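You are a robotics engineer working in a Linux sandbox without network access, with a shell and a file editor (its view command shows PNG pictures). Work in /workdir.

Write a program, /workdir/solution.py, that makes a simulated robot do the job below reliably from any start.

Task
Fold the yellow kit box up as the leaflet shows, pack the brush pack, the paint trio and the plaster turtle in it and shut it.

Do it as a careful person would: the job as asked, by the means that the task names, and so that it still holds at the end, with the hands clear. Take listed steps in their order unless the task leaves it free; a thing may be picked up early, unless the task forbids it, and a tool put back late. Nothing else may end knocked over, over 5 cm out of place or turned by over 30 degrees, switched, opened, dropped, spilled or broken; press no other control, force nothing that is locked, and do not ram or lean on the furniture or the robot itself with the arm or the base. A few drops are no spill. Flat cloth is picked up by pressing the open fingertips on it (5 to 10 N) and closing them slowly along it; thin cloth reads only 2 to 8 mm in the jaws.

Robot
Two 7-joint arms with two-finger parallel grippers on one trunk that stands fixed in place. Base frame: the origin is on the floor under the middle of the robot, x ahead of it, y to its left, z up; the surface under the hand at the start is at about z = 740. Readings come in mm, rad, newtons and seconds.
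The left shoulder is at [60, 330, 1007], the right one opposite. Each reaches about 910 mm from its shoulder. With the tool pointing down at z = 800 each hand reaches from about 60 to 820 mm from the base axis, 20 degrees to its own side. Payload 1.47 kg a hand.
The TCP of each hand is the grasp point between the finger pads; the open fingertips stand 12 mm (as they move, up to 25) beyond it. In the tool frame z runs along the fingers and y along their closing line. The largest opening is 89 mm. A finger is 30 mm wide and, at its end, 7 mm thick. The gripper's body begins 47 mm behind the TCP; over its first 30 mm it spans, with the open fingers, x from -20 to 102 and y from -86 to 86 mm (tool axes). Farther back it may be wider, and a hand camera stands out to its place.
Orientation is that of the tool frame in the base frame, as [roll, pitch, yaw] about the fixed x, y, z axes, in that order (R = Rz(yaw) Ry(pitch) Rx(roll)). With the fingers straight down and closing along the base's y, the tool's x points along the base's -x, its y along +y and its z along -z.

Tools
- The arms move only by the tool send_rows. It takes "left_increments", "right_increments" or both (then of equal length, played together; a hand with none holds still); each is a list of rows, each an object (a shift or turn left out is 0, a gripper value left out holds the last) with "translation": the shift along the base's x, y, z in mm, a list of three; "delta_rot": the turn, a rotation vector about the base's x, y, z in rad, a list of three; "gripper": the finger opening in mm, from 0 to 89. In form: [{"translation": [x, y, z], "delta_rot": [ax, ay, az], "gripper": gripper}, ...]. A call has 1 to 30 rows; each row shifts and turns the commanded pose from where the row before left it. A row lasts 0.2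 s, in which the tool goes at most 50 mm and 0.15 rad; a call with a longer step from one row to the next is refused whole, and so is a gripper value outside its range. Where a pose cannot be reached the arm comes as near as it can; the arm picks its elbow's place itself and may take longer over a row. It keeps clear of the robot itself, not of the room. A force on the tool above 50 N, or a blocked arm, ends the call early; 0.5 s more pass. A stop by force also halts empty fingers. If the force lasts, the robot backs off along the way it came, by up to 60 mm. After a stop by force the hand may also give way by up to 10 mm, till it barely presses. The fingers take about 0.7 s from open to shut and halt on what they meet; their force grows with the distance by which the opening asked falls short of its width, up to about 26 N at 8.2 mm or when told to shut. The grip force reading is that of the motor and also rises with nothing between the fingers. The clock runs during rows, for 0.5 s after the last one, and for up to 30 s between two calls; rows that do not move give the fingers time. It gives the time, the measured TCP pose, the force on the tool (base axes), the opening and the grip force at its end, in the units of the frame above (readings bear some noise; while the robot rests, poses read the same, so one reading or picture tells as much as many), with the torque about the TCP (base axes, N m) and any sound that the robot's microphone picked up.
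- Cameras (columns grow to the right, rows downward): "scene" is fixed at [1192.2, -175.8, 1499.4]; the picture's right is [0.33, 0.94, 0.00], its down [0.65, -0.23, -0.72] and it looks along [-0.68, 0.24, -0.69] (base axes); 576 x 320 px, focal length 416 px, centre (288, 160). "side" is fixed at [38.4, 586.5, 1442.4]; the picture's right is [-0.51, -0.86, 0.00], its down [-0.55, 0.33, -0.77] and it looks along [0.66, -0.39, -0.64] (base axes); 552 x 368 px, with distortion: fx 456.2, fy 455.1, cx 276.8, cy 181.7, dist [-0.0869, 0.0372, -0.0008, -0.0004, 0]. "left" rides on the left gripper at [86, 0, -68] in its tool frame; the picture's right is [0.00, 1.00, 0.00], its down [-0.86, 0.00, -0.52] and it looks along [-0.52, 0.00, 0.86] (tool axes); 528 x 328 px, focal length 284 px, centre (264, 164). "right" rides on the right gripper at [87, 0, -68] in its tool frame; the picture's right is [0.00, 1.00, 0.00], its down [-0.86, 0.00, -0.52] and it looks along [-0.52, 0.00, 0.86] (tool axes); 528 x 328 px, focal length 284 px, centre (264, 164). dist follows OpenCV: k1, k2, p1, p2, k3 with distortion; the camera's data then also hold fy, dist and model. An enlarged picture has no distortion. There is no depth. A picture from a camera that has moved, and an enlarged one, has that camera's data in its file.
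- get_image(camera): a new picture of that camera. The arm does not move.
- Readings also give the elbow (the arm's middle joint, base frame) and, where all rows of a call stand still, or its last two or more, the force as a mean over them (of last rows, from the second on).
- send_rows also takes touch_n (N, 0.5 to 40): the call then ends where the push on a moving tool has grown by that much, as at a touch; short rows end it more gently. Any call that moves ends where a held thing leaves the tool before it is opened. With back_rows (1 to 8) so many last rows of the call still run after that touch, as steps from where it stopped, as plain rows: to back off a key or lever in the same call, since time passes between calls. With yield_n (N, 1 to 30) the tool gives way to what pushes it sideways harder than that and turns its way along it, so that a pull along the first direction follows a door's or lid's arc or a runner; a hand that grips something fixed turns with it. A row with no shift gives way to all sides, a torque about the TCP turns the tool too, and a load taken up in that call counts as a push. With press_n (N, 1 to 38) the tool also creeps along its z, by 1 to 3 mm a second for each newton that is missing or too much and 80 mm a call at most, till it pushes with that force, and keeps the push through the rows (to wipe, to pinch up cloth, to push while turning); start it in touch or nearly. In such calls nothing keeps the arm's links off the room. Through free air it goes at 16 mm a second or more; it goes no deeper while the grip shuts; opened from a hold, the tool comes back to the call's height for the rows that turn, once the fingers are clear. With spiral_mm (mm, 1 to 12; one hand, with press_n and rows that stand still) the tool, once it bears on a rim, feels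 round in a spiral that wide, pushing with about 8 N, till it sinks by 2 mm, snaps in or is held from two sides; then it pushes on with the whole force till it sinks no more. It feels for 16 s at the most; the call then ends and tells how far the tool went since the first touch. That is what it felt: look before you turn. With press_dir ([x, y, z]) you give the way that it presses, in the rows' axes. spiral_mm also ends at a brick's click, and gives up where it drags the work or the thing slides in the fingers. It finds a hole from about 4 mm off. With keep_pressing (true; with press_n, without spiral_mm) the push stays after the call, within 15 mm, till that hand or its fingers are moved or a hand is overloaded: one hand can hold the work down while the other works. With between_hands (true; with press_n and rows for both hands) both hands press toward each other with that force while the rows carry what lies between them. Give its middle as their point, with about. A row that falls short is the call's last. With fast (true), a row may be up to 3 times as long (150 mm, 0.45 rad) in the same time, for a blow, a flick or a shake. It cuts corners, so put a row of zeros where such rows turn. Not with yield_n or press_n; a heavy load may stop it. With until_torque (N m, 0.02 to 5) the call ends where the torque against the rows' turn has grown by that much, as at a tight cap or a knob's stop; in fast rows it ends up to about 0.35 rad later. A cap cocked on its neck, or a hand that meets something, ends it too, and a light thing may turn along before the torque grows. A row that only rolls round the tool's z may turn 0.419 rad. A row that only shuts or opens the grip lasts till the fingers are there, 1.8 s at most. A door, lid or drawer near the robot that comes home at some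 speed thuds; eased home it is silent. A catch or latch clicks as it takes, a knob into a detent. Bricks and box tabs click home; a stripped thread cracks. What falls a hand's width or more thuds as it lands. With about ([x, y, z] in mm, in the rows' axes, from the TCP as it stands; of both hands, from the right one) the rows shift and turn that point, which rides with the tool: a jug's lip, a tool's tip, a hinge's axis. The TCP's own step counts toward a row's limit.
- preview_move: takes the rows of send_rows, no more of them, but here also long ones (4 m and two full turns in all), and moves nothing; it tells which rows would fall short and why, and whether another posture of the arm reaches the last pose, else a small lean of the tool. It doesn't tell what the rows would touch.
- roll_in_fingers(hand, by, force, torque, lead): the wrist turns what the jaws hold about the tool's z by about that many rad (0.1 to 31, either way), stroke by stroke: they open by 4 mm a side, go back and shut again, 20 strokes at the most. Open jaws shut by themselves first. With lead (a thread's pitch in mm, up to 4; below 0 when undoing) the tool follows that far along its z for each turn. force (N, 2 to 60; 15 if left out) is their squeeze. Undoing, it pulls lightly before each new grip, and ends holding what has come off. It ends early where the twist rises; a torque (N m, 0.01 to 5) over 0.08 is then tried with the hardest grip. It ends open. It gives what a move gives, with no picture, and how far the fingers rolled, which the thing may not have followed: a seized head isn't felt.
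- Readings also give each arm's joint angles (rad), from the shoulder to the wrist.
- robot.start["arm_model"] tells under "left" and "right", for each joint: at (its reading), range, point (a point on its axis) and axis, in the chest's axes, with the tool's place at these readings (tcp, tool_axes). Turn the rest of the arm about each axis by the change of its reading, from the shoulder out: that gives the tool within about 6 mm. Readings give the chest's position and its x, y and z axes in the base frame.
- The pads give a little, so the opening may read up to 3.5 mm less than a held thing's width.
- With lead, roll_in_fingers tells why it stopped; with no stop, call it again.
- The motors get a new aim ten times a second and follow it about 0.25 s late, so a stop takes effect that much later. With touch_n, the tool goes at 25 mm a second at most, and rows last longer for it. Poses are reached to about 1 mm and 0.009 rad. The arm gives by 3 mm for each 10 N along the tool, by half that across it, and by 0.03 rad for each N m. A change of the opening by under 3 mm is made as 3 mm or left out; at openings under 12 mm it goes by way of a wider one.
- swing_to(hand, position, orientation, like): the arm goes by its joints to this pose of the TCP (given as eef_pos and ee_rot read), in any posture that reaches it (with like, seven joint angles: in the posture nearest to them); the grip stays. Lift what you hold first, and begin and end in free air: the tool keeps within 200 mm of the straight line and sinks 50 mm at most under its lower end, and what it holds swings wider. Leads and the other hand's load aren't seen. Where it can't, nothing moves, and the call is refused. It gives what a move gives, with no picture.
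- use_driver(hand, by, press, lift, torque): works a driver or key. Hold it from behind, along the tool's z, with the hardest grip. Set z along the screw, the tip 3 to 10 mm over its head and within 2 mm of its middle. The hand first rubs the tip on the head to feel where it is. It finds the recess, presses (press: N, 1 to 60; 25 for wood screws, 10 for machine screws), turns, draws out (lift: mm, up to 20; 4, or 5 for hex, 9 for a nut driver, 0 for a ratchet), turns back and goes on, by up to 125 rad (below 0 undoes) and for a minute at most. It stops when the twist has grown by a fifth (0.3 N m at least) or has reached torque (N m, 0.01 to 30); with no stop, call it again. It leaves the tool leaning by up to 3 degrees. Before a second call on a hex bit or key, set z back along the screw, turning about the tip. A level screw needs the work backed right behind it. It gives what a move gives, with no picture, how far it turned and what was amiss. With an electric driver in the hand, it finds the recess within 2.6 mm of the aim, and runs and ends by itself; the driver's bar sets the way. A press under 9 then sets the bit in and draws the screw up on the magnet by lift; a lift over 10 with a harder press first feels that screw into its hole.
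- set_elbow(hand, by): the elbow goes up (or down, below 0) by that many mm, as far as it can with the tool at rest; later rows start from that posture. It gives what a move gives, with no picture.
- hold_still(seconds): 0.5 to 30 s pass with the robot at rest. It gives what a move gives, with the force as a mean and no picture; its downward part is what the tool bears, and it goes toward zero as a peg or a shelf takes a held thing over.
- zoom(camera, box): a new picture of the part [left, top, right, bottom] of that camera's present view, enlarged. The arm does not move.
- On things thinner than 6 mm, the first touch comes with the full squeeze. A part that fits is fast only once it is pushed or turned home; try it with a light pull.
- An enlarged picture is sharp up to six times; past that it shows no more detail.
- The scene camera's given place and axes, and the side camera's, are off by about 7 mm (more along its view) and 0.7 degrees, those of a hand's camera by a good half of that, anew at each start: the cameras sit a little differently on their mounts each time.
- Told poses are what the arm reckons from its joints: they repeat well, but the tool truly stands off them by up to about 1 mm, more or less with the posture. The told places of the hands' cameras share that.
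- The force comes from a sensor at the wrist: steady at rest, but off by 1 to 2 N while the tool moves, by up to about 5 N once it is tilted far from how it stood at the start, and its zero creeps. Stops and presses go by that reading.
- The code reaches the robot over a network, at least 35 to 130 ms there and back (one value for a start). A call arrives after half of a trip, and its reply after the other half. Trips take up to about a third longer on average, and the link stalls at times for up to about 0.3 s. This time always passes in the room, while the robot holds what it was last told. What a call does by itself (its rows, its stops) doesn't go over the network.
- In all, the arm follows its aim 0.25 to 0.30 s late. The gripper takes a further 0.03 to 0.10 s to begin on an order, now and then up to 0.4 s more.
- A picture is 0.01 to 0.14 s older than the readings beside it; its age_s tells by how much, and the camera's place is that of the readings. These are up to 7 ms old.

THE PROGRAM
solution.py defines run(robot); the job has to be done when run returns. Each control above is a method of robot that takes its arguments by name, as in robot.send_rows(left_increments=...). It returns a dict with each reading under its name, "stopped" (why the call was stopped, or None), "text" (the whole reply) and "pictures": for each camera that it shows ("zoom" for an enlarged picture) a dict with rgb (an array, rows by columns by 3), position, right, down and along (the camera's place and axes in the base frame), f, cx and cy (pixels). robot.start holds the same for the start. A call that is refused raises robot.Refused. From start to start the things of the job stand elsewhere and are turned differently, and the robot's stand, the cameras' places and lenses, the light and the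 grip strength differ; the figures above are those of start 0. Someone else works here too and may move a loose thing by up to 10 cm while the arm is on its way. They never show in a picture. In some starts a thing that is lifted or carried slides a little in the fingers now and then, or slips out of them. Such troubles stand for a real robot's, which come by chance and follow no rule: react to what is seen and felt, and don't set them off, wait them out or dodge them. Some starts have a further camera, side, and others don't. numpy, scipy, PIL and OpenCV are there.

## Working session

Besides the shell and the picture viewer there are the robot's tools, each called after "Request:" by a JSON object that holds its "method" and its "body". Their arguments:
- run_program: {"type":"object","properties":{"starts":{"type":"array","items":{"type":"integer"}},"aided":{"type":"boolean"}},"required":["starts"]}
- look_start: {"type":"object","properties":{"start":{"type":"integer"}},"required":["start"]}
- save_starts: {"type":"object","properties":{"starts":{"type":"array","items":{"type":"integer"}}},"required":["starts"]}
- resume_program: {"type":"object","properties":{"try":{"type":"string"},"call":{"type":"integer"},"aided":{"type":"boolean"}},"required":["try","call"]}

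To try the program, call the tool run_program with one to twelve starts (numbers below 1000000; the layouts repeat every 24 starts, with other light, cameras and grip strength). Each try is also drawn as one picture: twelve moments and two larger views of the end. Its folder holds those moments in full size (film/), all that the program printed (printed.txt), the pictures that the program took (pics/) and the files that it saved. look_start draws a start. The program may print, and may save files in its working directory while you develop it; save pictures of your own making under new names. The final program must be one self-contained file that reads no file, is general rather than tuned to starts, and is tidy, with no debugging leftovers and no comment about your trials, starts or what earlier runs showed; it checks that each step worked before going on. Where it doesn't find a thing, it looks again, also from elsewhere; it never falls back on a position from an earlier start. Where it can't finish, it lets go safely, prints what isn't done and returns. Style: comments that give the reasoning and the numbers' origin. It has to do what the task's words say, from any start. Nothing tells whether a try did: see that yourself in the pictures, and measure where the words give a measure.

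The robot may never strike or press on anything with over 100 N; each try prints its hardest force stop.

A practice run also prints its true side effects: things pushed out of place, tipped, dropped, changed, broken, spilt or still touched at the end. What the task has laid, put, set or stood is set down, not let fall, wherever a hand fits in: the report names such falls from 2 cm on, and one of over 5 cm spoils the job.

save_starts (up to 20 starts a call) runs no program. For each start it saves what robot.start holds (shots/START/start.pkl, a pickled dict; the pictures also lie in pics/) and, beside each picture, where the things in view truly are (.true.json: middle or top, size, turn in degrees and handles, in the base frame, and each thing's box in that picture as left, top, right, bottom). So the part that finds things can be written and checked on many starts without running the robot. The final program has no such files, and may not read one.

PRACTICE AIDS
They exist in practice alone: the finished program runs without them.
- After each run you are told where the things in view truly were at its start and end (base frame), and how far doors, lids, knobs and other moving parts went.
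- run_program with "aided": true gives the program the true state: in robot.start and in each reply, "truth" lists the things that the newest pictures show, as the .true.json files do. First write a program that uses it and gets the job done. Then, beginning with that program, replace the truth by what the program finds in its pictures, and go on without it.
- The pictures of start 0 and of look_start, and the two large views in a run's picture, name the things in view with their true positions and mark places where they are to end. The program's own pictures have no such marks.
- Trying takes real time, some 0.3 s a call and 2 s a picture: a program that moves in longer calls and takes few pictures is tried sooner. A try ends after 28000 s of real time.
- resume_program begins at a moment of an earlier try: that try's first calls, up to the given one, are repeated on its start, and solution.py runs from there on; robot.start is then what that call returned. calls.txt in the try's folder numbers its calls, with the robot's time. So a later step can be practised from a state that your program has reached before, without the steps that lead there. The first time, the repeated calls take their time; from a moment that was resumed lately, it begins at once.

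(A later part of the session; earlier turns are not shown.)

```bash
cd /workdir && cat p_fold.py
```

```text
UP = np.eye(8)[2]
SHOULDER = {s: np.array([60., s * 330]) for s in NAME}
TILT = 18
MIDDLE = np.array([-42., 0.])
SPOTS = [((0, 125), (0, -125)), ((78, 110), (-162, -103)), ((78, -110), (-162, 103)), ((82, 0), (-232, 0))]


class Job:
    def __init__(self, robot):
        self.robot, self.arms = robot, Arms(robot)
        self.box = None
        self.work_x = 510
        self.near_x = 485
        self.test = True

    def note(self, *a):
        pass

    def rest(self, side, z=230):
        return ROOM.way(side, 430, 380, z, 0, (0, 20), 0)

    def hold(self, s, X=0, Y=130, lean=48, via=60, force=26):
        """Pin the blank to the table with the shut fingers, till `unhold`."""
        a, b = self.arms, self.box
        way = b.way(s, X, Y, CARD + 6.5 * sin(lean), 0, (0, lean))
        a.move(s, b.way(s, X, Y + 30, via, 0, (0, lean)), way + 9 * UP)
        self.press(s, way, force)

    def hold_inside(self, s):
        a = self.arms
        way = self.box.way(s, 8, 50, CARD + 15 * sin(14), 90, (4, 14))
        a.move(s, self.box.way(s, 20, 110, 110, 90, (4, 14)), self.box.way(s, 12, 55, 75, 90, (4, 14)), way + 9 * UP)
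        self.press(s, way, 26)

    def leave_inside(self, s):
        self.unhold(s)
        self.arms.move(s, self.box.way(s, 12, 55, 80, 90, (4, 14)), self.box.way(s, 30, 170, 120, 60, (0, 25)))

    def press(self, s, way, force):
        a = self.arms
        # The arm gives way outward as it presses; aiming back toward the shoulder keeps the push upright.
        out = way[:2] - SHOULDER[s]
        push = np.r_[-.36 * out / np.linalg.norm(out), -1]
        a.move(s, way, way + np.r_[force / 4 * push, np.zeros(5)], step=9)
        a.now = self.robot.send_rows(**{NAME[s] + '_increments': [{}] * 4}, press_n=force, keep_pressing=True,
                                     press_dir=(push / np.linalg.norm(push)).tolist())
        self.note('hold', a.read(s, 'wrist_force'), a.measured(s)[:3] - way[:3])

    def unhold(self, s):
        a = self.arms
        a.now = self.robot.send_rows(**{NAME[s] + '_increments': [{'translation': [0, 0, 12]}] * 2})
        a.resync(s)

    def stroke(self, goal):
        """Slide and turn the flat blank toward `goal`, with a fingertip of each hand on it."""
        a, b = self.arms, self.box
        want = wrap(goal.yaw - b.yaw)
        best = None
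        for pair in SPOTS + [p[::-1] for p in SPOTS]:
            d = b.out(pair[0]) - b.out(pair[1])
            axis = wrap(np.degrees(np.arctan2(d[1], d[0])) - 90)
            turn = np.clip(axis + want, -55, 55) - axis
            score = abs(want - turn) + .05 * max(abs(axis), abs(axis + turn))
            if abs(axis) <= 55 and (best is None or score < best[0]):
                best = score, pair, turn
        _, pair, turn = best
        m0, m1 = b.out(MIDDLE), goal.out(MIDDLE)
        if abs(want - turn) > 1:
            m1 = m1 - [45, 0]
        frames = [Frame(*(m0 + t * (m1 - m0) - turn2(MIDDLE, b.yaw + t * turn)), b.yaw + t * turn) for t in np.linspace(0, 1, 9)]
        ways = {}
        for s, spot in zip((LEFT, RIGHT), pair):
            line = np.array([f.out(spot) for f in frames])
            far = np.linalg.norm(line - [60, s * 330], axis=1).max()
            lean = np.array([-np.clip((far - 600) / 7, 0, 25), s * 15])
            low = CARD + 13 * sin(-lean[0]) + 6.5 * sin(15)
            ways[s] = [np.array([*p, TABLE + low - 4.5, 0, *lean, 0, 0]) for p in line]
        up = np.array([0, 0, 1, 0, 0, 0, 0, 0])
        a.both({s: [w[0] + 110 * up, w[0] + 14 * up] for s, w in ways.items()})
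        a.both({s: w[:1] for s, w in ways.items()}, step=9)
        self.note('press', a.read(LEFT, 'wrist_force'), a.read(RIGHT, 'wrist_force'), pair, turn)
        a.both({s: w[1:] for s, w in ways.items()}, step=11)
        a.both({s: [w[-1] + 12 * up, w[-1] + 110 * up] for s, w in ways.items()})
        self.box = frames[-1]
        self.note('stroke', self.box.xy, self.box.yaw)

    def pry(self, s, way, L):
        """Lift the free edge of a flat flap of length L by friction, till its crease keeps it off the table.

        way(r, z, lean, tilt) places the middle of a pad's lower edge, r from the crease and z over the table.
        """
        a = self.arms

        def corner(r, z):
            return way(r, z + 14.7 * sin(TILT), 4, TILT)
        origin = corner(0, 0)[:3]
        outward = corner(1, 0)[:3] - origin
        away = origin[:2] - SHOULDER[s]
        rise = 2.2 * outward[:2] @ away / np.linalg.norm(away)
        a.move(s, corner(L + 6, 90), corner(L + 6, 10))
        a.resync(s)
        a.move(s, corner(L + 6, -1.5), step=8)
        low = a.measured(s)[2] - origin[2]
        self.note('down', low, a.read(s, 'wrist_force'))
        a.move(s, corner(L + 1, low - 2), corner(L - 5.5, low - 2 - rise), step=4)
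        off = np.clip((a.measured(s)[:3] - origin) @ outward - L, -2.5, 2.5)
        self.note('at edge', off, a.read(s, 'wrist_force'))
        arc = [(t, L - 6.5 + t / 26) for t in (0, 0, 2, 4, 6, 9, 12, 15, 19, 24, 30, 38, 48, 58)]
        a.move(s, *[corner(off + r * cos(t), r * sin(t) + low - rise - 1.5 * (t == 0)) for t, r in arc])
        self.note('lifting', a.read(s, 'wrist_force'))
        a.move(s, corner(L * cos(50) + 8, L * sin(58) + 4), corner(L + 10, 34))

    def stand(self, s, way, L, depth):
        """Push a pried flap up to 78 degrees, with the pad behind it `depth` mm below its edge."""
        arc = [way(L + 8, 4, 4)]
        for t in (12, 20, 30, 40, 50, 60, 70, 78):
            h = 7 + (depth - 7) * np.clip((t - 30) / 48, 0, 1)
            lean = min(4 + t / 4, 12)
            arc.append(way((L - 1.5) * cos(t) - h * sin(lean) + sin(t), 1 + L * sin(t) - h * cos(lean), lean))
        self.arms.move(s, *arc)
        self.note('stood', self.arms.read(s, 'wrist_force'))

    def wait(self, seconds):
        self.arms.now = self.robot.hold_still(seconds=seconds)
        self.arms.heard += self.arms.now.get('heard', '')

    def overbend(self, s, way):
        """Hold a long wall at 154 degrees, whatever the arm gives; way(t) puts the fingertip on the wall at t degrees."""
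        a, t = self.arms, 154
        along = way(155)[:3] - way(154)[:3]
        for _ in range(3):
            a.move(s, way(t), step=6)
            missing = (way(153)[:3] - a.measured(s)[:3]) @ along / (along @ along)
            self.note('over', missing, a.read(s, 'wrist_force'))
            if missing < 1.5:
                break
            t += min(missing, 3)
        self.wait(5)
        self.note('overbent', a.read(s, 'wrist_force'))

    def back_wall(self):
        a, b, s = self.arms, self.box, RIGHT

        def tuck(r, z, lean, tilt=0):
            return b.way(s, -209.6 - r, 0, z, 90, (-lean, tilt), 60, -1)
        self.hold(LEFT, -135, 30, 40, 100, 28)
        self.pry(s, tuck, 50.3)
        self.stand(s, tuck, 50.3, 25)

        def carry(t, g=0):
            # Back wall and lid stand t degrees over the table; the fingertips are 25 mm from the tuck's crease.
            flap = 78 + t / 7
            X = -52 - 157.6 * cos(t) - 25 * cos(flap) - 1
            return b.way(s, X, 0, 1 + 157.6 * sin(t) + 25 * sin(flap), 90, (flap - 90, 0), g, -1)
        a.move(s, *[carry(0, g) for g in (45, 30, 15, 0, 0, 0)])
        self.note('pinched', a.read(s, 'wrist_force'), a.read(s, 'grip_width'))
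        self.unhold(LEFT)
        a.move(LEFT, b.way(LEFT, -110, 170, 50, 0, (0, 45)))
        self.box = b = Frame(self.work_x, 0, 0)
        a.both({s: [carry(8)], LEFT: [b.way(LEFT, 15, 170, 50, 0, (0, 45))]}, step=25)
        self.hold(LEFT, 15, via=30)
        self.note('pulled', a.read(s, 'wrist_force'))
        a.move(s, *[carry(t) for t in range(16, 121, 8)])
        self.wait(4)
        self.note('taut', a.read(s, 'wrist_force'))
        a.move(s, *[carry(t) for t in range(110, 69, -8)], carry(68, 40) * [1, 1, 1, 1, 1, 1, 1, 0], carry(68, 40) + 40 * UP)
        self.note('let go', a.read(s, 'wrist_force'))
        a.move(s, a.raised(s, z=225))

    def pry_front(self):
        a, b, s = self.arms, self.box, RIGHT
        self.unhold(LEFT)
        self.hold(LEFT, 5, 35, 48, 70, 28)
        a.move(s, b.way(s, 20, 20, 225, 90, g=50), b.way(s, 100, 20, 150, 90, g=50))
        self.pry(s, lambda r, z, lean, tilt: b.way(s, 52 + r, 9, z, 90, (lean, tilt), 50, 1), 55)
        a.move(s, b.way(s, 90, 40, 150, 45))
        self.unhold(LEFT)
        a.move(LEFT, b.way(LEFT, 5, 100, 70, 0, (0, 48)))

    def behind(self, s, end, t, r=44):
        # The narrow side of the shut fingers is on the wall's outside, r from its crease, beside the thumb notch.
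        return self.box.way(s, end * (67 + r * cos(t)), 30, r * sin(t) - cos(t) - 1.6, 0, (end * np.clip(50 - t / 2, 10, 10 + 12 * (end < 0)), 0))

    def seat(self, s):
        a, b = self.arms, self.box
        a.move(s, b.way(s, 95, 120, 90), self.behind(s, 1, 60, 80), self.behind(s, 1, 60), self.behind(s, 1, 80))
        a.move(s, self.behind(s, 1, 96), step=8)
        self.note('seat front', a.read(s, 'wrist_force'))
        a.move(s, self.behind(s, 1, 70), self.behind(s, 1, 70, 90), b.way(s, 40, 200, 140), b.way(s, -140, 200, 140), self.behind(s, -1, 60, 150), self.behind(s, -1, 75, 142))
        a.move(s, self.behind(s, -1, 97, 142), step=15)
        self.note('seat back', a.read(s, 'wrist_force'))
        a.move(s, self.behind(s, -1, 65, 142), b.way(s, -130, 200, 140), b.way(s, 0, 220, 120))
        self.note('seated')

    def long_walls(self):
        a, b, s = self.arms, self.box, RIGHT

        def push(end, t, r=44):
            return self.behind(s, end, t, r)
        self.hold(LEFT, 0, 138, via=50)
        a.move(s, push(-1, 90, 240), push(-1, 55, 275), push(-1, 35, 230), push(-1, 38, 170), push(-1, 45, 142))
        self.note('behind', a.read(s, 'wrist_force'))
        a.move(s, *[push(-1, t, 142) for t in range(54, 135, 8)], push(-1, 134, 100), push(-1, 138, 60), push(-1, 140))
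        self.overbend(s, lambda t: push(-1, t))
        a.move(s, push(-1, 138, 60), push(-1, 130, 100), *[push(-1, t, 142) for t in range(122, 69, -13)], push(-1, 75, 250))
        self.note('back done', a.read(s, 'wrist_force'))
        a.move(s, b.way(s, 30, 30, 235), b.way(s, 70, 30, 130), push(1, 30, 75), push(1, 5, 62))
        a.move(s, *[push(1, t, r) for t, r in ((8, 52), (20, 48), (35, 45))], *[push(1, t) for t in range(50, 141, 15)], step=15)
        self.overbend(s, lambda t: push(1, t))
        a.move(s, *[push(1, t) for t in range(140, 79, -15)], push(1, 80) + 70 * UP)
        self.note('front done')

    def ears(self, s):
        a, b = self.arms, self.box
        for end in (-1, 1):
            def way(X, Y, back, Z=13):
                return b.way(s, end * X, Y, Z, 0, (end * back, 53))
            a.move(s, way(45, 175, 0, 50), way(100, 165, 14, 20), way(98, 128, 14))
            arc = [way(68, 131, 14), way(47, 127, 14), way(30, 113, 8), way(11, 95, 0), way(11, 80, 0), way(15, 66, 0), way(26, 57, min(0, 8 * end))]
            a.move(s, *arc, step=15)
            self.note('ear', end, a.read(s, 'wrist_force'))
            self.wait(3)
            a.move(s, *arc[-2:2:-1], way(11, 135, 0, 35))
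            self.note('   let go')
        self.note('ears')

    def side_wall(self, s):
        a, b = self.arms, self.box

        def way(Y, Z, lean, g, tilt=5):
            return b.way(s, 8, Y, Z, 0, (tilt, lean), g, -1)

        def flap(r, z, lean, tilt=5):
            return way(151.7 + r, z, lean, 50, tilt)

        def carry(t, g=0):
            # The outer wall stands t degrees over the table, the inner one d.
            d = 76 + 14 * t / 90
            mid = t + (d - t) / 5
            return way(91.8 + 56 * cos(t) + 4.9 * cos(mid), 1 + 56 * sin(t) + 4.9 * sin(mid), 90 - d, g)
        self.pry(s, flap, 53.6)
        self.stand(s, flap, 53.6, 42)
        a.move(s, *[carry(10, g) for g in (35, 20, 5, 0, 0, 0)])
        self.note('pinched', a.read(s, 'wrist_force'), a.read(s, 'grip_width'))
        a.move(s, *[carry(t) for t in range(20, 91, 10)])
        self.note('outer up', a.read(s, 'wrist_force'))
        a.move(s, *[carry(90, g) for g in (15, 30, 45, 60, 75)])
        self.note('open', a.read(s, 'wrist_force'))
        for Y, Z, lean in ((86, 69, 5), (80, 66, 10), (74, 62, 15), (68, 57, 20), (63, 50, 20), (59, 42, 20), (57, 34, 20)):
            a.move(s, way(Y, Z, lean, 75))
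            self.note('over', Y, a.read(s, 'wrist_force'))
        self.wait(2)
        a.move(s, way(58, 60, 22, 85), way(75, 85, 26, 85), way(105, 85, 30, 85), way(135, 62, 35, 85), way(148, 40, 35, 85), way(135, 22, 35, 85))
        self.note('behind', a.read(s, 'wrist_force'))
        a.move(s, *[way(90.8 + 46 * cos(t) + sin(t), 1 + 46 * sin(t) - cos(t), 35 + t / 9, 85) for t in (40, 60, 75, 90)], step=15)
        self.note('upright', a.read(s, 'wrist_force'))
        a.move(s, way(91.8, 48, 47, 68), way(91.8, 48, 47, 50), step=15)
        self.note('narrow', a.read(s, 'wrist_force'))
        a.move(s, way(91.8, 46, 22, 42), way(91.8, 39, 5, 34), way(91.8, 29, 0, 26), step=8)
        self.note('rolled', a.read(s, 'wrist_force'))

        def palm(Z, g):
            return b.way(s, -26, 91.8, Z, 0, (37, 0), g, -1)
        a.move(s, palm(31, 26), palm(33, 20), palm(35, 14), palm(35, 14), step=12)
        self.note('tilted', a.read(s, 'wrist_force'))
        a.heard = ''
        Z = 6
        for g in (14, 14, 0, 0, 12, 12, 0, 0, 12, 12, 0, 0, 12, 12):
            w = palm(Z, g)
            w[:2] -= (22 - Z) * .2 * (w[:2] - SHOULDER[s]) / np.linalg.norm(w[:2] - SHOULDER[s])
            a.move(s, *[w] * 7, step=8)
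            self.note('palm', Z, g, a.read(s, 'wrist_force'), a.read(s, 'grip_width'), a.heard)
            if a.heard.count('click') >= 2:
                break
            Z = max(Z - np.clip((32 - a.read(s, 'wrist_force')[2]) / 2, -3, 5), -14)
        w[6] = 12
        a.move(s, w + 4 * UP, w + 4 * UP, w + 8 * UP)
        a.move(s, palm(28, 12), step=10)
        a.move(s, *[b.way(s, -26, 88.3, 28, 0, (37, 0), 26)] * 2, b.way(s, 5, 88.3, 85, 0, (20, 0), 26))
        self.note('locked', a.heard)

    def pinch_wing(self, s):
        """Hold the upright lid from the side, across the wing's crease."""
        def way(out, g):
            return self.box.way(s, -53, 72 + out * sin(60), 110 + out * cos(60), 90, (0, 60), g)
        self.arms.move(s, way(110, 40), way(75, 40), way(0, 40), *[way(0, g) for g in (20, 0, 0, 0)])
        self.note('wing held', self.arms.read(s, 'wrist_force'), self.arms.read(s, 'grip_width'))
        return [way(0, 20), way(0, 40), way(0, 40), way(90, 40)]

    def on_tuck(self, s, t, r, g=60):
        # The front fingertip is on the tuck, r from its crease, and the tuck is bent by t degrees.
        X = -53 + r * sin(t) - cos(t) - 6.5 * np.clip(2 * cos(t), 0, 1) + 1.5 * (t > 170)
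        return self.box.way(s, X, 8, 158.4 + r * cos(t) + 4 * sin(t) + (t > 170), 90, (0, 15), g, 1)

    def bend_tuck(self, s, start, r):
        a = self.arms
        first = self.on_tuck(s, start, r)
        a.move(s, np.r_[first[:2], TABLE + 235, first[3:]], first)
        a.move(s, *[self.on_tuck(s, t, r, min(60, 195 - t * 1.2)) for t in np.linspace(start, 135, (135 - start) // 10)], step=15)
        self.note('tuck bent', a.read(s, 'wrist_force'))

    def clamp(self, s):
        a = self.arms
        a.move(s, self.on_tuck(s, 138, 25, 21), self.on_tuck(s, 158, 25, 12), *[self.on_tuck(s, 180, 25, 0)] * 3)
        self.note('clamped', a.read(s, 'wrist_force'), a.read(s, 'grip_width'))

    def leave_tuck(self, s):
        a = self.arms
        a.move(s, *[self.on_tuck(s, t, 36) for t in (120, 105, 90, 70, 45)], self.on_tuck(s, 45, 36) + 40 * UP)
        self.note('tuck free', a.read(s, 'wrist_force'))

    def hold_wall(self, s):
        def way(Z, g):
            return self.box.way(s, 15, 88.3, Z, 0, (34, 0), g)
        a = self.arms
        a.move(s, self.box.way(s, 45, 150, 110, 0, (30, 15), 30), self.box.way(s, 38, 88.3, 78, 0, (34, 0), 30), way(39, 30), *[way(39, g) for g in (15, 0, 0, 0)])
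        self.box = Frame(self.near_x, self.box.xy[1], 0)
        a.move(s, way(39, 0), way(35, 0), step=15)
        self.note('wall held', a.read(s, 'wrist_force'), a.read(s, 'grip_width'))
        return [way(38, 0), way(38, 20), way(38, 30), way(38, 30), self.box.way(s, 36, 88.3, 66, 0, (34, 0), 30),
                self.box.way(s, 56, 90, 74, 0, (34, 12), 30), self.box.way(s, 60, 180, 100, 0, (30, 20), 30)]

    def wing(self, s):
        a, b = self.arms, self.box

        def way(X, Y, back, Z=100):
            return b.way(s, -1 - X, Y - 6, Z, 0, (-back, 53))
        a.move(s, way(20, 210, 0, 130), way(100, 175, 14), way(98, 128, 14))
        arc = [way(68, 131, 14), way(47, 127, 14), way(30, 113, 8), way(11, 95, 0), way(11, 80, 0), way(15, 66, 0), way(28, 58, -8)]
        a.move(s, *arc, step=15)
        self.note('wing', a.read(s, 'wrist_force'))
        self.wait(3)
        a.move(s, *arc[-2:2:-1], way(5, 150, 0, 120))
        self.note('   let go')

    def shut(self, s, release):
        a, b = self.arms, self.box

        def vee(t, bend):
            # The lid is t degrees from upright, the tuck bent by `bend`; a fingertip is on each, 28 mm from their crease.
            v = 180 - bend
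            lean, deep = t - v / 2, 28 * cos(v / 2) - 4
            return b.way(s, -52 + 101.4 * sin(t) - deep * sin(lean), 22, 57.5 + 101.4 * cos(t) - deep * cos(lean),
                         90 + lean / 7.5, (lean, 15), 56 * sin(v / 2) + 2)

        def top(t, lean, g):
            return b.way(s, -52 + 73 * sin(t) - cos(t), 22, 62 + 73 * cos(t), 90 + lean / 7.5, (lean, 15), g, -1)
        first = vee(0, 60)
        first[3:6] = vee(0, 120)[3:6]
        first = b.way(s, -60, 22, 185, 86, (-30, 15), 60)
        a.move(s, b.way(s, -70, 150, 215, 60, (-10, 25), 60), b.way(s, -75, 22, 215, 86, (-30, 15), 60))

        def front(t, g):
            return b.way(s, -52 + 28 * sin(t) - cos(t), 22, 159.4 + 28 * cos(t) + 3, 86, (-30, 15), g, 1)
        a.move(s, front(40, 60), front(60, 56), front(80, 48), front(95, 41), front(110, 36), step=10)
        self.note('tuck bent', a.read(s, 'wrist_force'))
        a.at[s] = a.at[s] * [1, 1, 1, 1, 1, 1, 1, 0]
        for t in range(0, 34, 11):
            a.move(s, vee(t, 122), step=10)
            self.note('vee', t, a.read(s, 'wrist_force'))
        a.move(-s, *release)
        for t in (40, 46, 52, 59, 65, 71):
            a.move(s, vee(t, 122), step=8)
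            self.note('vee', t, a.read(s, 'wrist_force'))
        a.move(s, top(72, 38, 32), top(73, 22, 48), top(75, 5, 60), step=10)
        self.note('opened', a.read(s, 'wrist_force'))
        for t in (80, 85, 89, 92, 95, 98):
            a.move(s, top(t, -5, 60), step=6)
            self.note('top', t, a.read(s, 'wrist_force'))
        self.wait(4)
        a.move(s, a.raised(s, 15), a.raised(s, 100))
        self.note('shut', a.heard)
```

```bash
cd /workdir && cat p_see.py && cat p_pack.py && cat dev.py
```

```text
def mirrored(outline, sx, sy):
    return [(sx * X, sy * Y) for X, Y in outline]


def panels():
    """The flat blank: name -> (parent, a point on the crease, the way out from the crease, outline)."""
    def both(half):
        return half + mirrored(half, 1, -1)[::-1]
    ear = [(54.4, 88.5), (54.4, 131.5), (58, 135.3), (90.5, 135.3), (105, 111), (106.3, 88.5)]
    wing = [(-109.5, 82.5), (-111, 91), (-120, 105), (-134, 118), (-153, 129.4), (-188, 129.4), (-204.2, 82.5)]
    table = {'base': (None, (0, 0), (1, 0), both([(-52, 90.8), (52, 90.8)])),
             'front': ('base', (52, 0), (1, 0), both([(52, 88.5), (107.2, 88.5), (107.2, 10.5), (99, 6)])),
             'back': ('base', (-52, 0), (-1, 0), both([(-108.2, 88.5), (-52, 88.5)])),
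             'lid': ('back', (-108.2, 0), (-1, 0), both([(-209.6, 82.5), (-108.2, 82.5)])),
             'tuck': ('lid', (-209.6, 0), (-1, 0), both([(-209.6, 78), (-240, 78), (-252, 73), (-260, 58)]))}
    for s in NAME:
        for name, parent, Y, outline in (
                ('front ear', 'front', 88.5, ear), ('back ear', 'back', 88.5, mirrored(ear, -1, 1)), ('wing', 'lid', 82.5, wing),
                ('outer', 'base', 90.8, [(-52, 90.8), (52, 90.8), (52, 146.8), (-52, 146.8)]),
                ('top', ('outer', s), 146.8, [(-49.5, 146.8), (49.5, 146.8), (49.5, 151.7), (-49.5, 151.7)]),
                ('inner', ('top', s), 151.7, [(-49.3, 151.7), (49.3, 151.7), (46.7, 205.3), (-46.7, 205.3)])):
            table[name, s] = parent, (0, s * Y), (0, s), mirrored(outline, 1, s)
    return table


PANELS = panels()


def folded(angles):
    """The corners of each panel in the box's frame, with the creases at these angles."""
    placed, parts = {None: (np.eye(3), np.array([0, 0, CARD / 2]))}, []
    for name, (parent, crease, out, outline) in PANELS.items():
        R, t = placed[parent]
        bend = cv2.Rodrigues(np.radians(angles.get(name, 0.)) * np.array([out[1], -out[0], 0.]))[0]
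        pivot = np.array([*crease, 0.])
        R, t = placed[name] = R @ bend, t + R @ (pivot - bend @ pivot)
        parts.append(np.array(outline) @ R[:, :2].T + t)
    return parts


def ring(X, Y, Z, a, b=None):
    t = np.arange(0, 360, 30)
    return np.c_[X + a * cos(t), Y + (b or a) * sin(t), np.full(12, Z)]


def ball(X, Y, Z, a, b, c):
    return np.vstack([ring(X, Y, Z + c * sin(t), a * cos(t), b * cos(t)) for t in (-35, 0, 35, 70)])


BRUSH, PAINT, TURTLE = 'brush pack', 'paint trio', 'plaster turtle'
SOLIDS = {BRUSH: [np.array([(X, Y, Z) for X in (-57.5, 57.5) for Y in (-11, 11) for Z in (0, 16)])],
          PAINT: [np.vstack([ring(X, 0, 0, 10), ring(X, 0, 18, 11)]) for X in (-26, 0, 26)],
          TURTLE: [ball(0, 0, 8, 22, 19, 11), ball(27.5, 0, 7, 7.5, 6.5, 6)]
          + [ball(X, Y, 4, 6, 6, 4) for X in (-13, 13) for Y in (-18, 18)]}


class View:
    """A picture of a hand's camera, sorted into colours."""

    def __init__(self, side, picture, fix):
        self.side, self.picture = side, picture
        self.correct(fix)
        rgb = picture['rgb'].astype(np.float32)
        self.warmth = 2 * rgb[..., 0] - rgb[..., 1] - rgb[..., 2]
        R, G, B = cv2.split(cv2.GaussianBlur(rgb, (0, 0), .7) + 4)
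        r, b, lit = np.log(R / G), np.log(B / G), R + G + B > 130
        self.yellow = lit & (b < -.6) & (r > .02) & (r < .55)
        self.table = lit & (r + b < -.2) & (r < -.05) & (r > -.5) & (b > -.45) & (b < .02)
        self.blue = lit & (b > .3) & (r < -.25)
        self.red = lit & (r > .65)
        self.green = lit & (r < -.55) & (b < -.25)
        shade = np.median(G[self.table]) if self.table.sum() > 500 else 110
        self.white = (np.abs(r + b) < .3) & (r > -.12) & (r < .2) & (R > 1.1 * shade)

    def correct(self, fix):
        axes = np.column_stack([self.picture[k] for k in ('right', 'down', 'along')])
        self.eye, self.axes = self.picture['position'] + axes @ fix[:3], axes @ Rot.from_rotvec(np.radians(fix[3:])).as_matrix()
        self.f, self.centre = self.picture['f'], np.array([self.picture['cx'], self.picture['cy']]) - .5

    def project(self, points):
        p = (points - self.eye) @ self.axes
        return self.centre + self.f * p[..., :2] / np.maximum(p[..., 2:], 10)

    def cast(self, pixel, Z):
        ray = self.axes @ np.r_[(pixel - self.centre) / self.f, 1]
        return self.eye + ray * (TABLE + Z - self.eye[2]) / min(ray[2], -1e-6)

    def sample(self, image, pixels, blend=cv2.INTER_LINEAR):
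        return cv2.remap(image.astype(np.float32), pixels.astype(np.float32), None, blend, borderValue=np.nan)

    def silhouette(self, parts):
        mask = np.zeros(self.warmth.shape, np.uint8)
        for part in parts:
            cv2.fillConvexPoly(mask, cv2.convexHull(np.int32(self.project(part) * 16)), 1, shift=4)
        return mask

    def edges(self, parts, reach):
        """Where the card's outline truly runs: (which rim points, the way outward in the picture, the pixels found)."""
        points, along, _ = rim(parts)
        pixels = self.project(points)
        normal = (self.project(points + along) - pixels)[:, ::-1] * [1, -1]
        normal /= np.linalg.norm(normal, axis=1, keepdims=True) + 1e-9

        def across(image, offsets):
            return self.sample(image, pixels[:, None] + normal[:, None] * np.asarray(offsets)[..., None])
        covered = across(self.silhouette(parts), [-5, -2.5, 2.5, 5])
        sign = np.where(covered[:, :2].sum(1) == 2, 1, -1)
        outline = np.abs(covered @ [1, 1, -1, -1]) == 2
        normal *= sign[:, None]
        offsets = np.arange(-reach, reach + .1, .5)
        drop = across(self.warmth, offsets - 1) - across(self.warmth, offsets + 1)
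        drop = np.nan_to_num(drop)
        weight = np.maximum(drop - .6 * drop.max(1, keepdims=True), 0) * (np.abs(offsets - offsets[drop.argmax(1), None]) < 2)
        at = weight @ offsets / (weight.sum(1) + 1e-9)
        yellow = across(self.yellow, at[:, None] + [-3, 3])
        good = outline & (drop.max(1) > 40) & (np.abs(at) < reach - .7) & (yellow[:, 0] > .5) & (yellow[:, 1] < .5)
        return good, normal[good], (pixels + normal * at[:, None])[good]


def rim_weights():
    """Points every 5 mm along the panels' edges, as weights on their corners; likewise the edges' and the faces' directions."""
    rows, first = [], 0
    total = sum(len(p[3]) for p in PANELS.values())
    for *_, outline in PANELS.values():
        corner = np.eye(total)[first:first + len(outline)]
        first += len(outline)
        for i in range(len(outline)):
            length = np.linalg.norm(np.subtract(outline[i], outline[i - 1]))
            for d in np.arange(3, length - 2.5, 5):
                along = (corner[i] - corner[i - 1]) / length
                rows.append([corner[i - 1] + d * along, along, corner[i] - corner.mean(0)])
    return np.swapaxes(rows, 0, 1)


RIM = rim_weights()


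def rim(parts):
    points, along, out = RIM @ np.vstack(parts)
    face = np.cross(along, out)
    return points, along, face / np.linalg.norm(face, axis=1, keepdims=True)


def placed(parts, pose, Z=0):
    R = Rot.from_euler('z', pose[2], degrees=True).as_matrix()
    return [part @ R.T + [pose[0], pose[1], TABLE + Z] for part in parts]


def climb(score, x, steps, rounds):
    """Raise score(x) one number at a time, in steps that are halved from round to round."""
    x, best = np.array(x, float), score(x)
    for k in range(rounds):
        for _ in range(8):
            before = best
            for step in np.diag(steps) / 2 ** k:
                for trial in (x + step, x - step):
                    value = score(trial)
                    if value > best:
                        x, best = trial, value
                        break
            if best == before:
                break
    return x, best


def fit_edges(views, parts_of, x, slack, fixes_of=None, reaches=(7, 4, 3)):
    """Least squares on the card's outline; x may leave its first value by about `slack`. Gives x, its errors and the edge count."""
    first = x = np.array(x, float)
    for reach in reaches:
        def prepare(x):
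            if fixes_of:
                for view in views:
                    view.correct(fixes_of(x)[view.side])
            return parts_of(x)
        parts = prepare(x)
        found = [view.edges(parts, reach) for view in views]

        def misfit(x):
            points, _, face = rim(prepare(x))
            out = []
            for view, (good, normal, pixels) in zip(views, found):
                faces = [((view.project(points[good] + k * CARD * face[good]) - pixels) * normal).sum(1) for k in (-.5, .5)]
                out.append(np.maximum(*faces))
            out = np.concatenate(out)
            return np.r_[.5 * out / (1 + (out / (reach / 4)) ** 2) ** .45, (x - first) / slack]
        fit = least_squares(misfit, x, diff_step=None, method='trf', x_scale=slack, max_nfev=12)
        x = fit.x
    prepare(x)
    return x, np.sqrt(np.diag(np.linalg.inv(fit.jac.T @ fit.jac))), fit.fun[:-len(x)]


CELL = 4
GRID = np.dstack([*np.meshgrid(np.arange(150, 1100., CELL), np.arange(-700, 700., CELL)), np.full((350, 238), TABLE)])


def plan(views, colour):
    """Which cells of the table some view shows in this colour."""
    return np.any([view.sample(getattr(view, colour), view.project(GRID)) > .5 for view in views], axis=0)


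def footprint(parts, origin=GRID[0, 0, :2], size=GRID.shape[:2]):
    mask = np.zeros(size, np.uint8)
    for part in parts:
        cv2.fillConvexPoly(mask, cv2.convexHull(np.int32((part[:, :2] - origin) / CELL * 16)), 1, shift=4)
    return mask


def find_blank(views):
    """The pose of the flat blank, by trying every heading; None if too little of it shows."""
    evidence = np.float32(plan(views, 'yellow')) - plan(views, 'table')
    evidence, best = np.pad(evidence, 70), (0, None)
    for yaw in range(-180, 180, 3):
        shape = np.float32(footprint(placed(folded({}), (0, 0, yaw)), -70 * CELL, (141, 141)))
        _, score, _, (column, row) = cv2.minMaxLoc(cv2.matchTemplate(evidence, shape, cv2.TM_CCORR) / shape.sum())
        best = max(best, (score, (*GRID[row, column, :2], yaw)), key=lambda b: b[0])
    return best[1] if best[0] > .6 else None


def find_thing(view, name, Z=0):
    """Where the thing may lie in this view: a list of (how well its shape fits, its pose), the best first."""
    seed, own, least, most = {BRUSH: (view.blue, view.blue, 700, 7000), TURTLE: (view.white, view.white, 900, 4000),
                              PAINT: (view.red, view.red | view.white | view.green, 50, 900)}[name]
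    evidence = np.float32(own) - view.table - (view.yellow if name != PAINT else 0)
    _, _, stats, centres = cv2.connectedComponentsWithStats(cv2.morphologyEx(np.uint8(seed), cv2.MORPH_CLOSE, np.ones((3, 3))))
    found = []
    for (*_, count), centre in zip(stats[1:], centres[1:]):
        spot = view.cast(centre, Z + 12)
        area = count * ((spot - view.eye) @ view.axes[:, 2] / view.f) ** 2
        if not least < area < most or np.linalg.norm(spot - view.eye) > 900:
            continue

        def score(pose):
            return cv2.sumElems(evidence * view.silhouette(placed(SOLIDS[name], pose, Z)))[0]
        lead = 26 if name == PAINT else 0
        starts = [(*(spot[:2] + turn2([lead, 0], yaw)), yaw) for yaw in range(0, 180 if name == BRUSH else 360, 15)]
        starts = sorted((climb(score, pose, [4, 4, 6], 1) for pose in starts), key=lambda c: -c[1])[:3]
        pose, best = max((climb(score, pose, [2, 2, 4], 3) for pose, _ in starts), key=lambda c: c[1])
        found.append((best / max(view.silhouette(placed(SOLIDS[name], pose, Z)).sum(), 1), pose))
    return sorted(found, key=lambda f: -f[0])


WIDTH = {'brush pack': 22, 'paint trio': 22, 'plaster turtle': 48}
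LOW = {'brush pack': 6, 'paint trio': 6, 'plaster turtle': 2}


class Pack(Job):
    def pick(self, s, name, place, az, tilt=0):
        a, width = self.arms, WIDTH[name]
        lean = turn2([tilt, 0], az)
        low = LOW[name] + 8 * sin(abs(tilt))

        def way(Z, g):
            return np.array([*place.xy, TABLE + Z, az, *lean, g, 0])
        a.move(s, way(90, width + 20), way(35, width + 20))
        a.move(s, way(low, width + 20), step=16)
        a.move(s, *[way(low, g) for g in (width + 8, width - 10, width - 10, width - 10)])
        self.note('gripped', a.read(s, 'grip_width'), a.read(s, 'grip_force'), a.read(s, 'wrist_force'))
        a.move(s, way(low + 30, width - 10), step=15, carrying=True)
        self.note('lifted', a.read(s, 'grip_width'), a.read(s, 'grip_force'), a.read(s, 'wrist_force'))

    def put_in(self, s, name, X, Y, az, lean):
        a, b, width = self.arms, self.box, WIDTH[name]

        def way(X, Y, Z, g=width - 10):
            return b.way(s, X, Y, Z, az, lean, g)
        a.move(s, way(25, 200, 45), way(25, 170, 82), way(max(X, 5), 100, 82), way(X, Y, 82), way(X, Y, 30), carrying=True, step=30)
        self.note('over', a.read(s, 'grip_width'), a.read(s, 'grip_force'), a.read(s, 'wrist_force'))
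        a.go({s: [way(X, Y, LOW[name])]}, step=5, touch_n=3)
        Z = a.measured(s)[2] - TABLE
        self.note('down', Z, (a.now['stopped'] or '')[:20], a.read(s, 'wrist_force'))
        a.move(s, *[way(X, Y, Z, width + 5)] * 3, way(X, Y, 32, width + 5), step=12)
        self.note('let go')
        a.move(s, way(X, Y, 75, width + 5), way(30, 100, 90, width + 5), way(30, 200, 90, width + 5))


np.set_printoptions(precision=1, suppress=True, linewidth=200)
SH={'left front ear':'LFe','right front ear':'RFe','left back ear':'LBe','right back ear':'RBe','front wall':'F','back wall':'B','left outer wall':'LO','left wall top':'LT','left inner wall':'LI','right outer wall':'RO','right wall top':'RT','right inner wall':'RI','lid':'Lid','left lid wing':'LW','right lid wing':'RW','tuck flap':'Tk'}
class Dev(Pack):
    def truth(s,r=None):
        t=(r or s.arms.now).get('truth') or []
        if isinstance(t,dict): t=t['things']
        return {x['name'].replace('yellow kit box ',''):x for x in t}
    def ang(s,r=None):
        t=s.truth(r); b=t.get('yellow kit box')
        return ' '.join(f"{SH[k]}={t[k]['now']:.0f}" for k in SH if k in t and abs(t[k]['now'])>=1.5)+(f" box={b['centre'][0]:.0f},{b['centre'][1]:.0f},{b['centre'][2]-741:.0f},{wrap(b['yaw']-90):.0f},{b['tilt']}" if b else '')
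    def note(s,*a):
        n=s.arms.now; snd=[f'{k}:{v}' for k,v in n.items() if 'sound' in k or 'hear' in k or 'micro' in k]
        print(f"{n['t']:.0f}",*a,'|',s.ang(),*snd)
        if hasattr(type(s.robot),'snap') and getattr(s,'snaps',1): s.robot.snap(str(a[0]))
    def locate(s):
        b=s.truth().get('yellow kit box') or s.truth(s.robot.get_image(camera='scene'))['yellow kit box']
        s.box=Frame(*b['centre'][:2],wrap(b['yaw']-90))
    def shot(s,P=None,w=420,cam='scene'):
        if hasattr(type(s.robot),'snap'): return
        if not hasattr(s,'cams'): s.cams={}
        if cam not in s.cams: s.cams[cam]=s.robot.start['pictures'].get(cam) or s.robot.get_image(camera=cam)['pictures'][cam]
        c=s.cams[cam]; P=np.array([*s.box.out([-30,0]),790]) if P is None else P
        d=P-c['position']; z=d@c['along']; x=c['cx']+c['f']*(d@c['right'])/z; y=c['cy']+c['f']*(d@c['down'])/z
        a=w/2*c['f']/z; H,W=c['rgb'].shape[:2]; b=a*H/W; x=np.clip(x,a,W-a); y=np.clip(y,b,H-b)
        r=s.robot.zoom(camera=cam,box=[int(x-a),int(y-b),int(x+a),int(y+b)]); print('   shot',s.ang(r))
def run(robot):
    import traceback
    j=Dev(robot)
    try: main(j,j.arms)
    except Exception as e: print('ERR',[f'{f.name}:{f.lineno}' for f in traceback.extract_tb(e.__traceback__)][1:],repr(e))
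```

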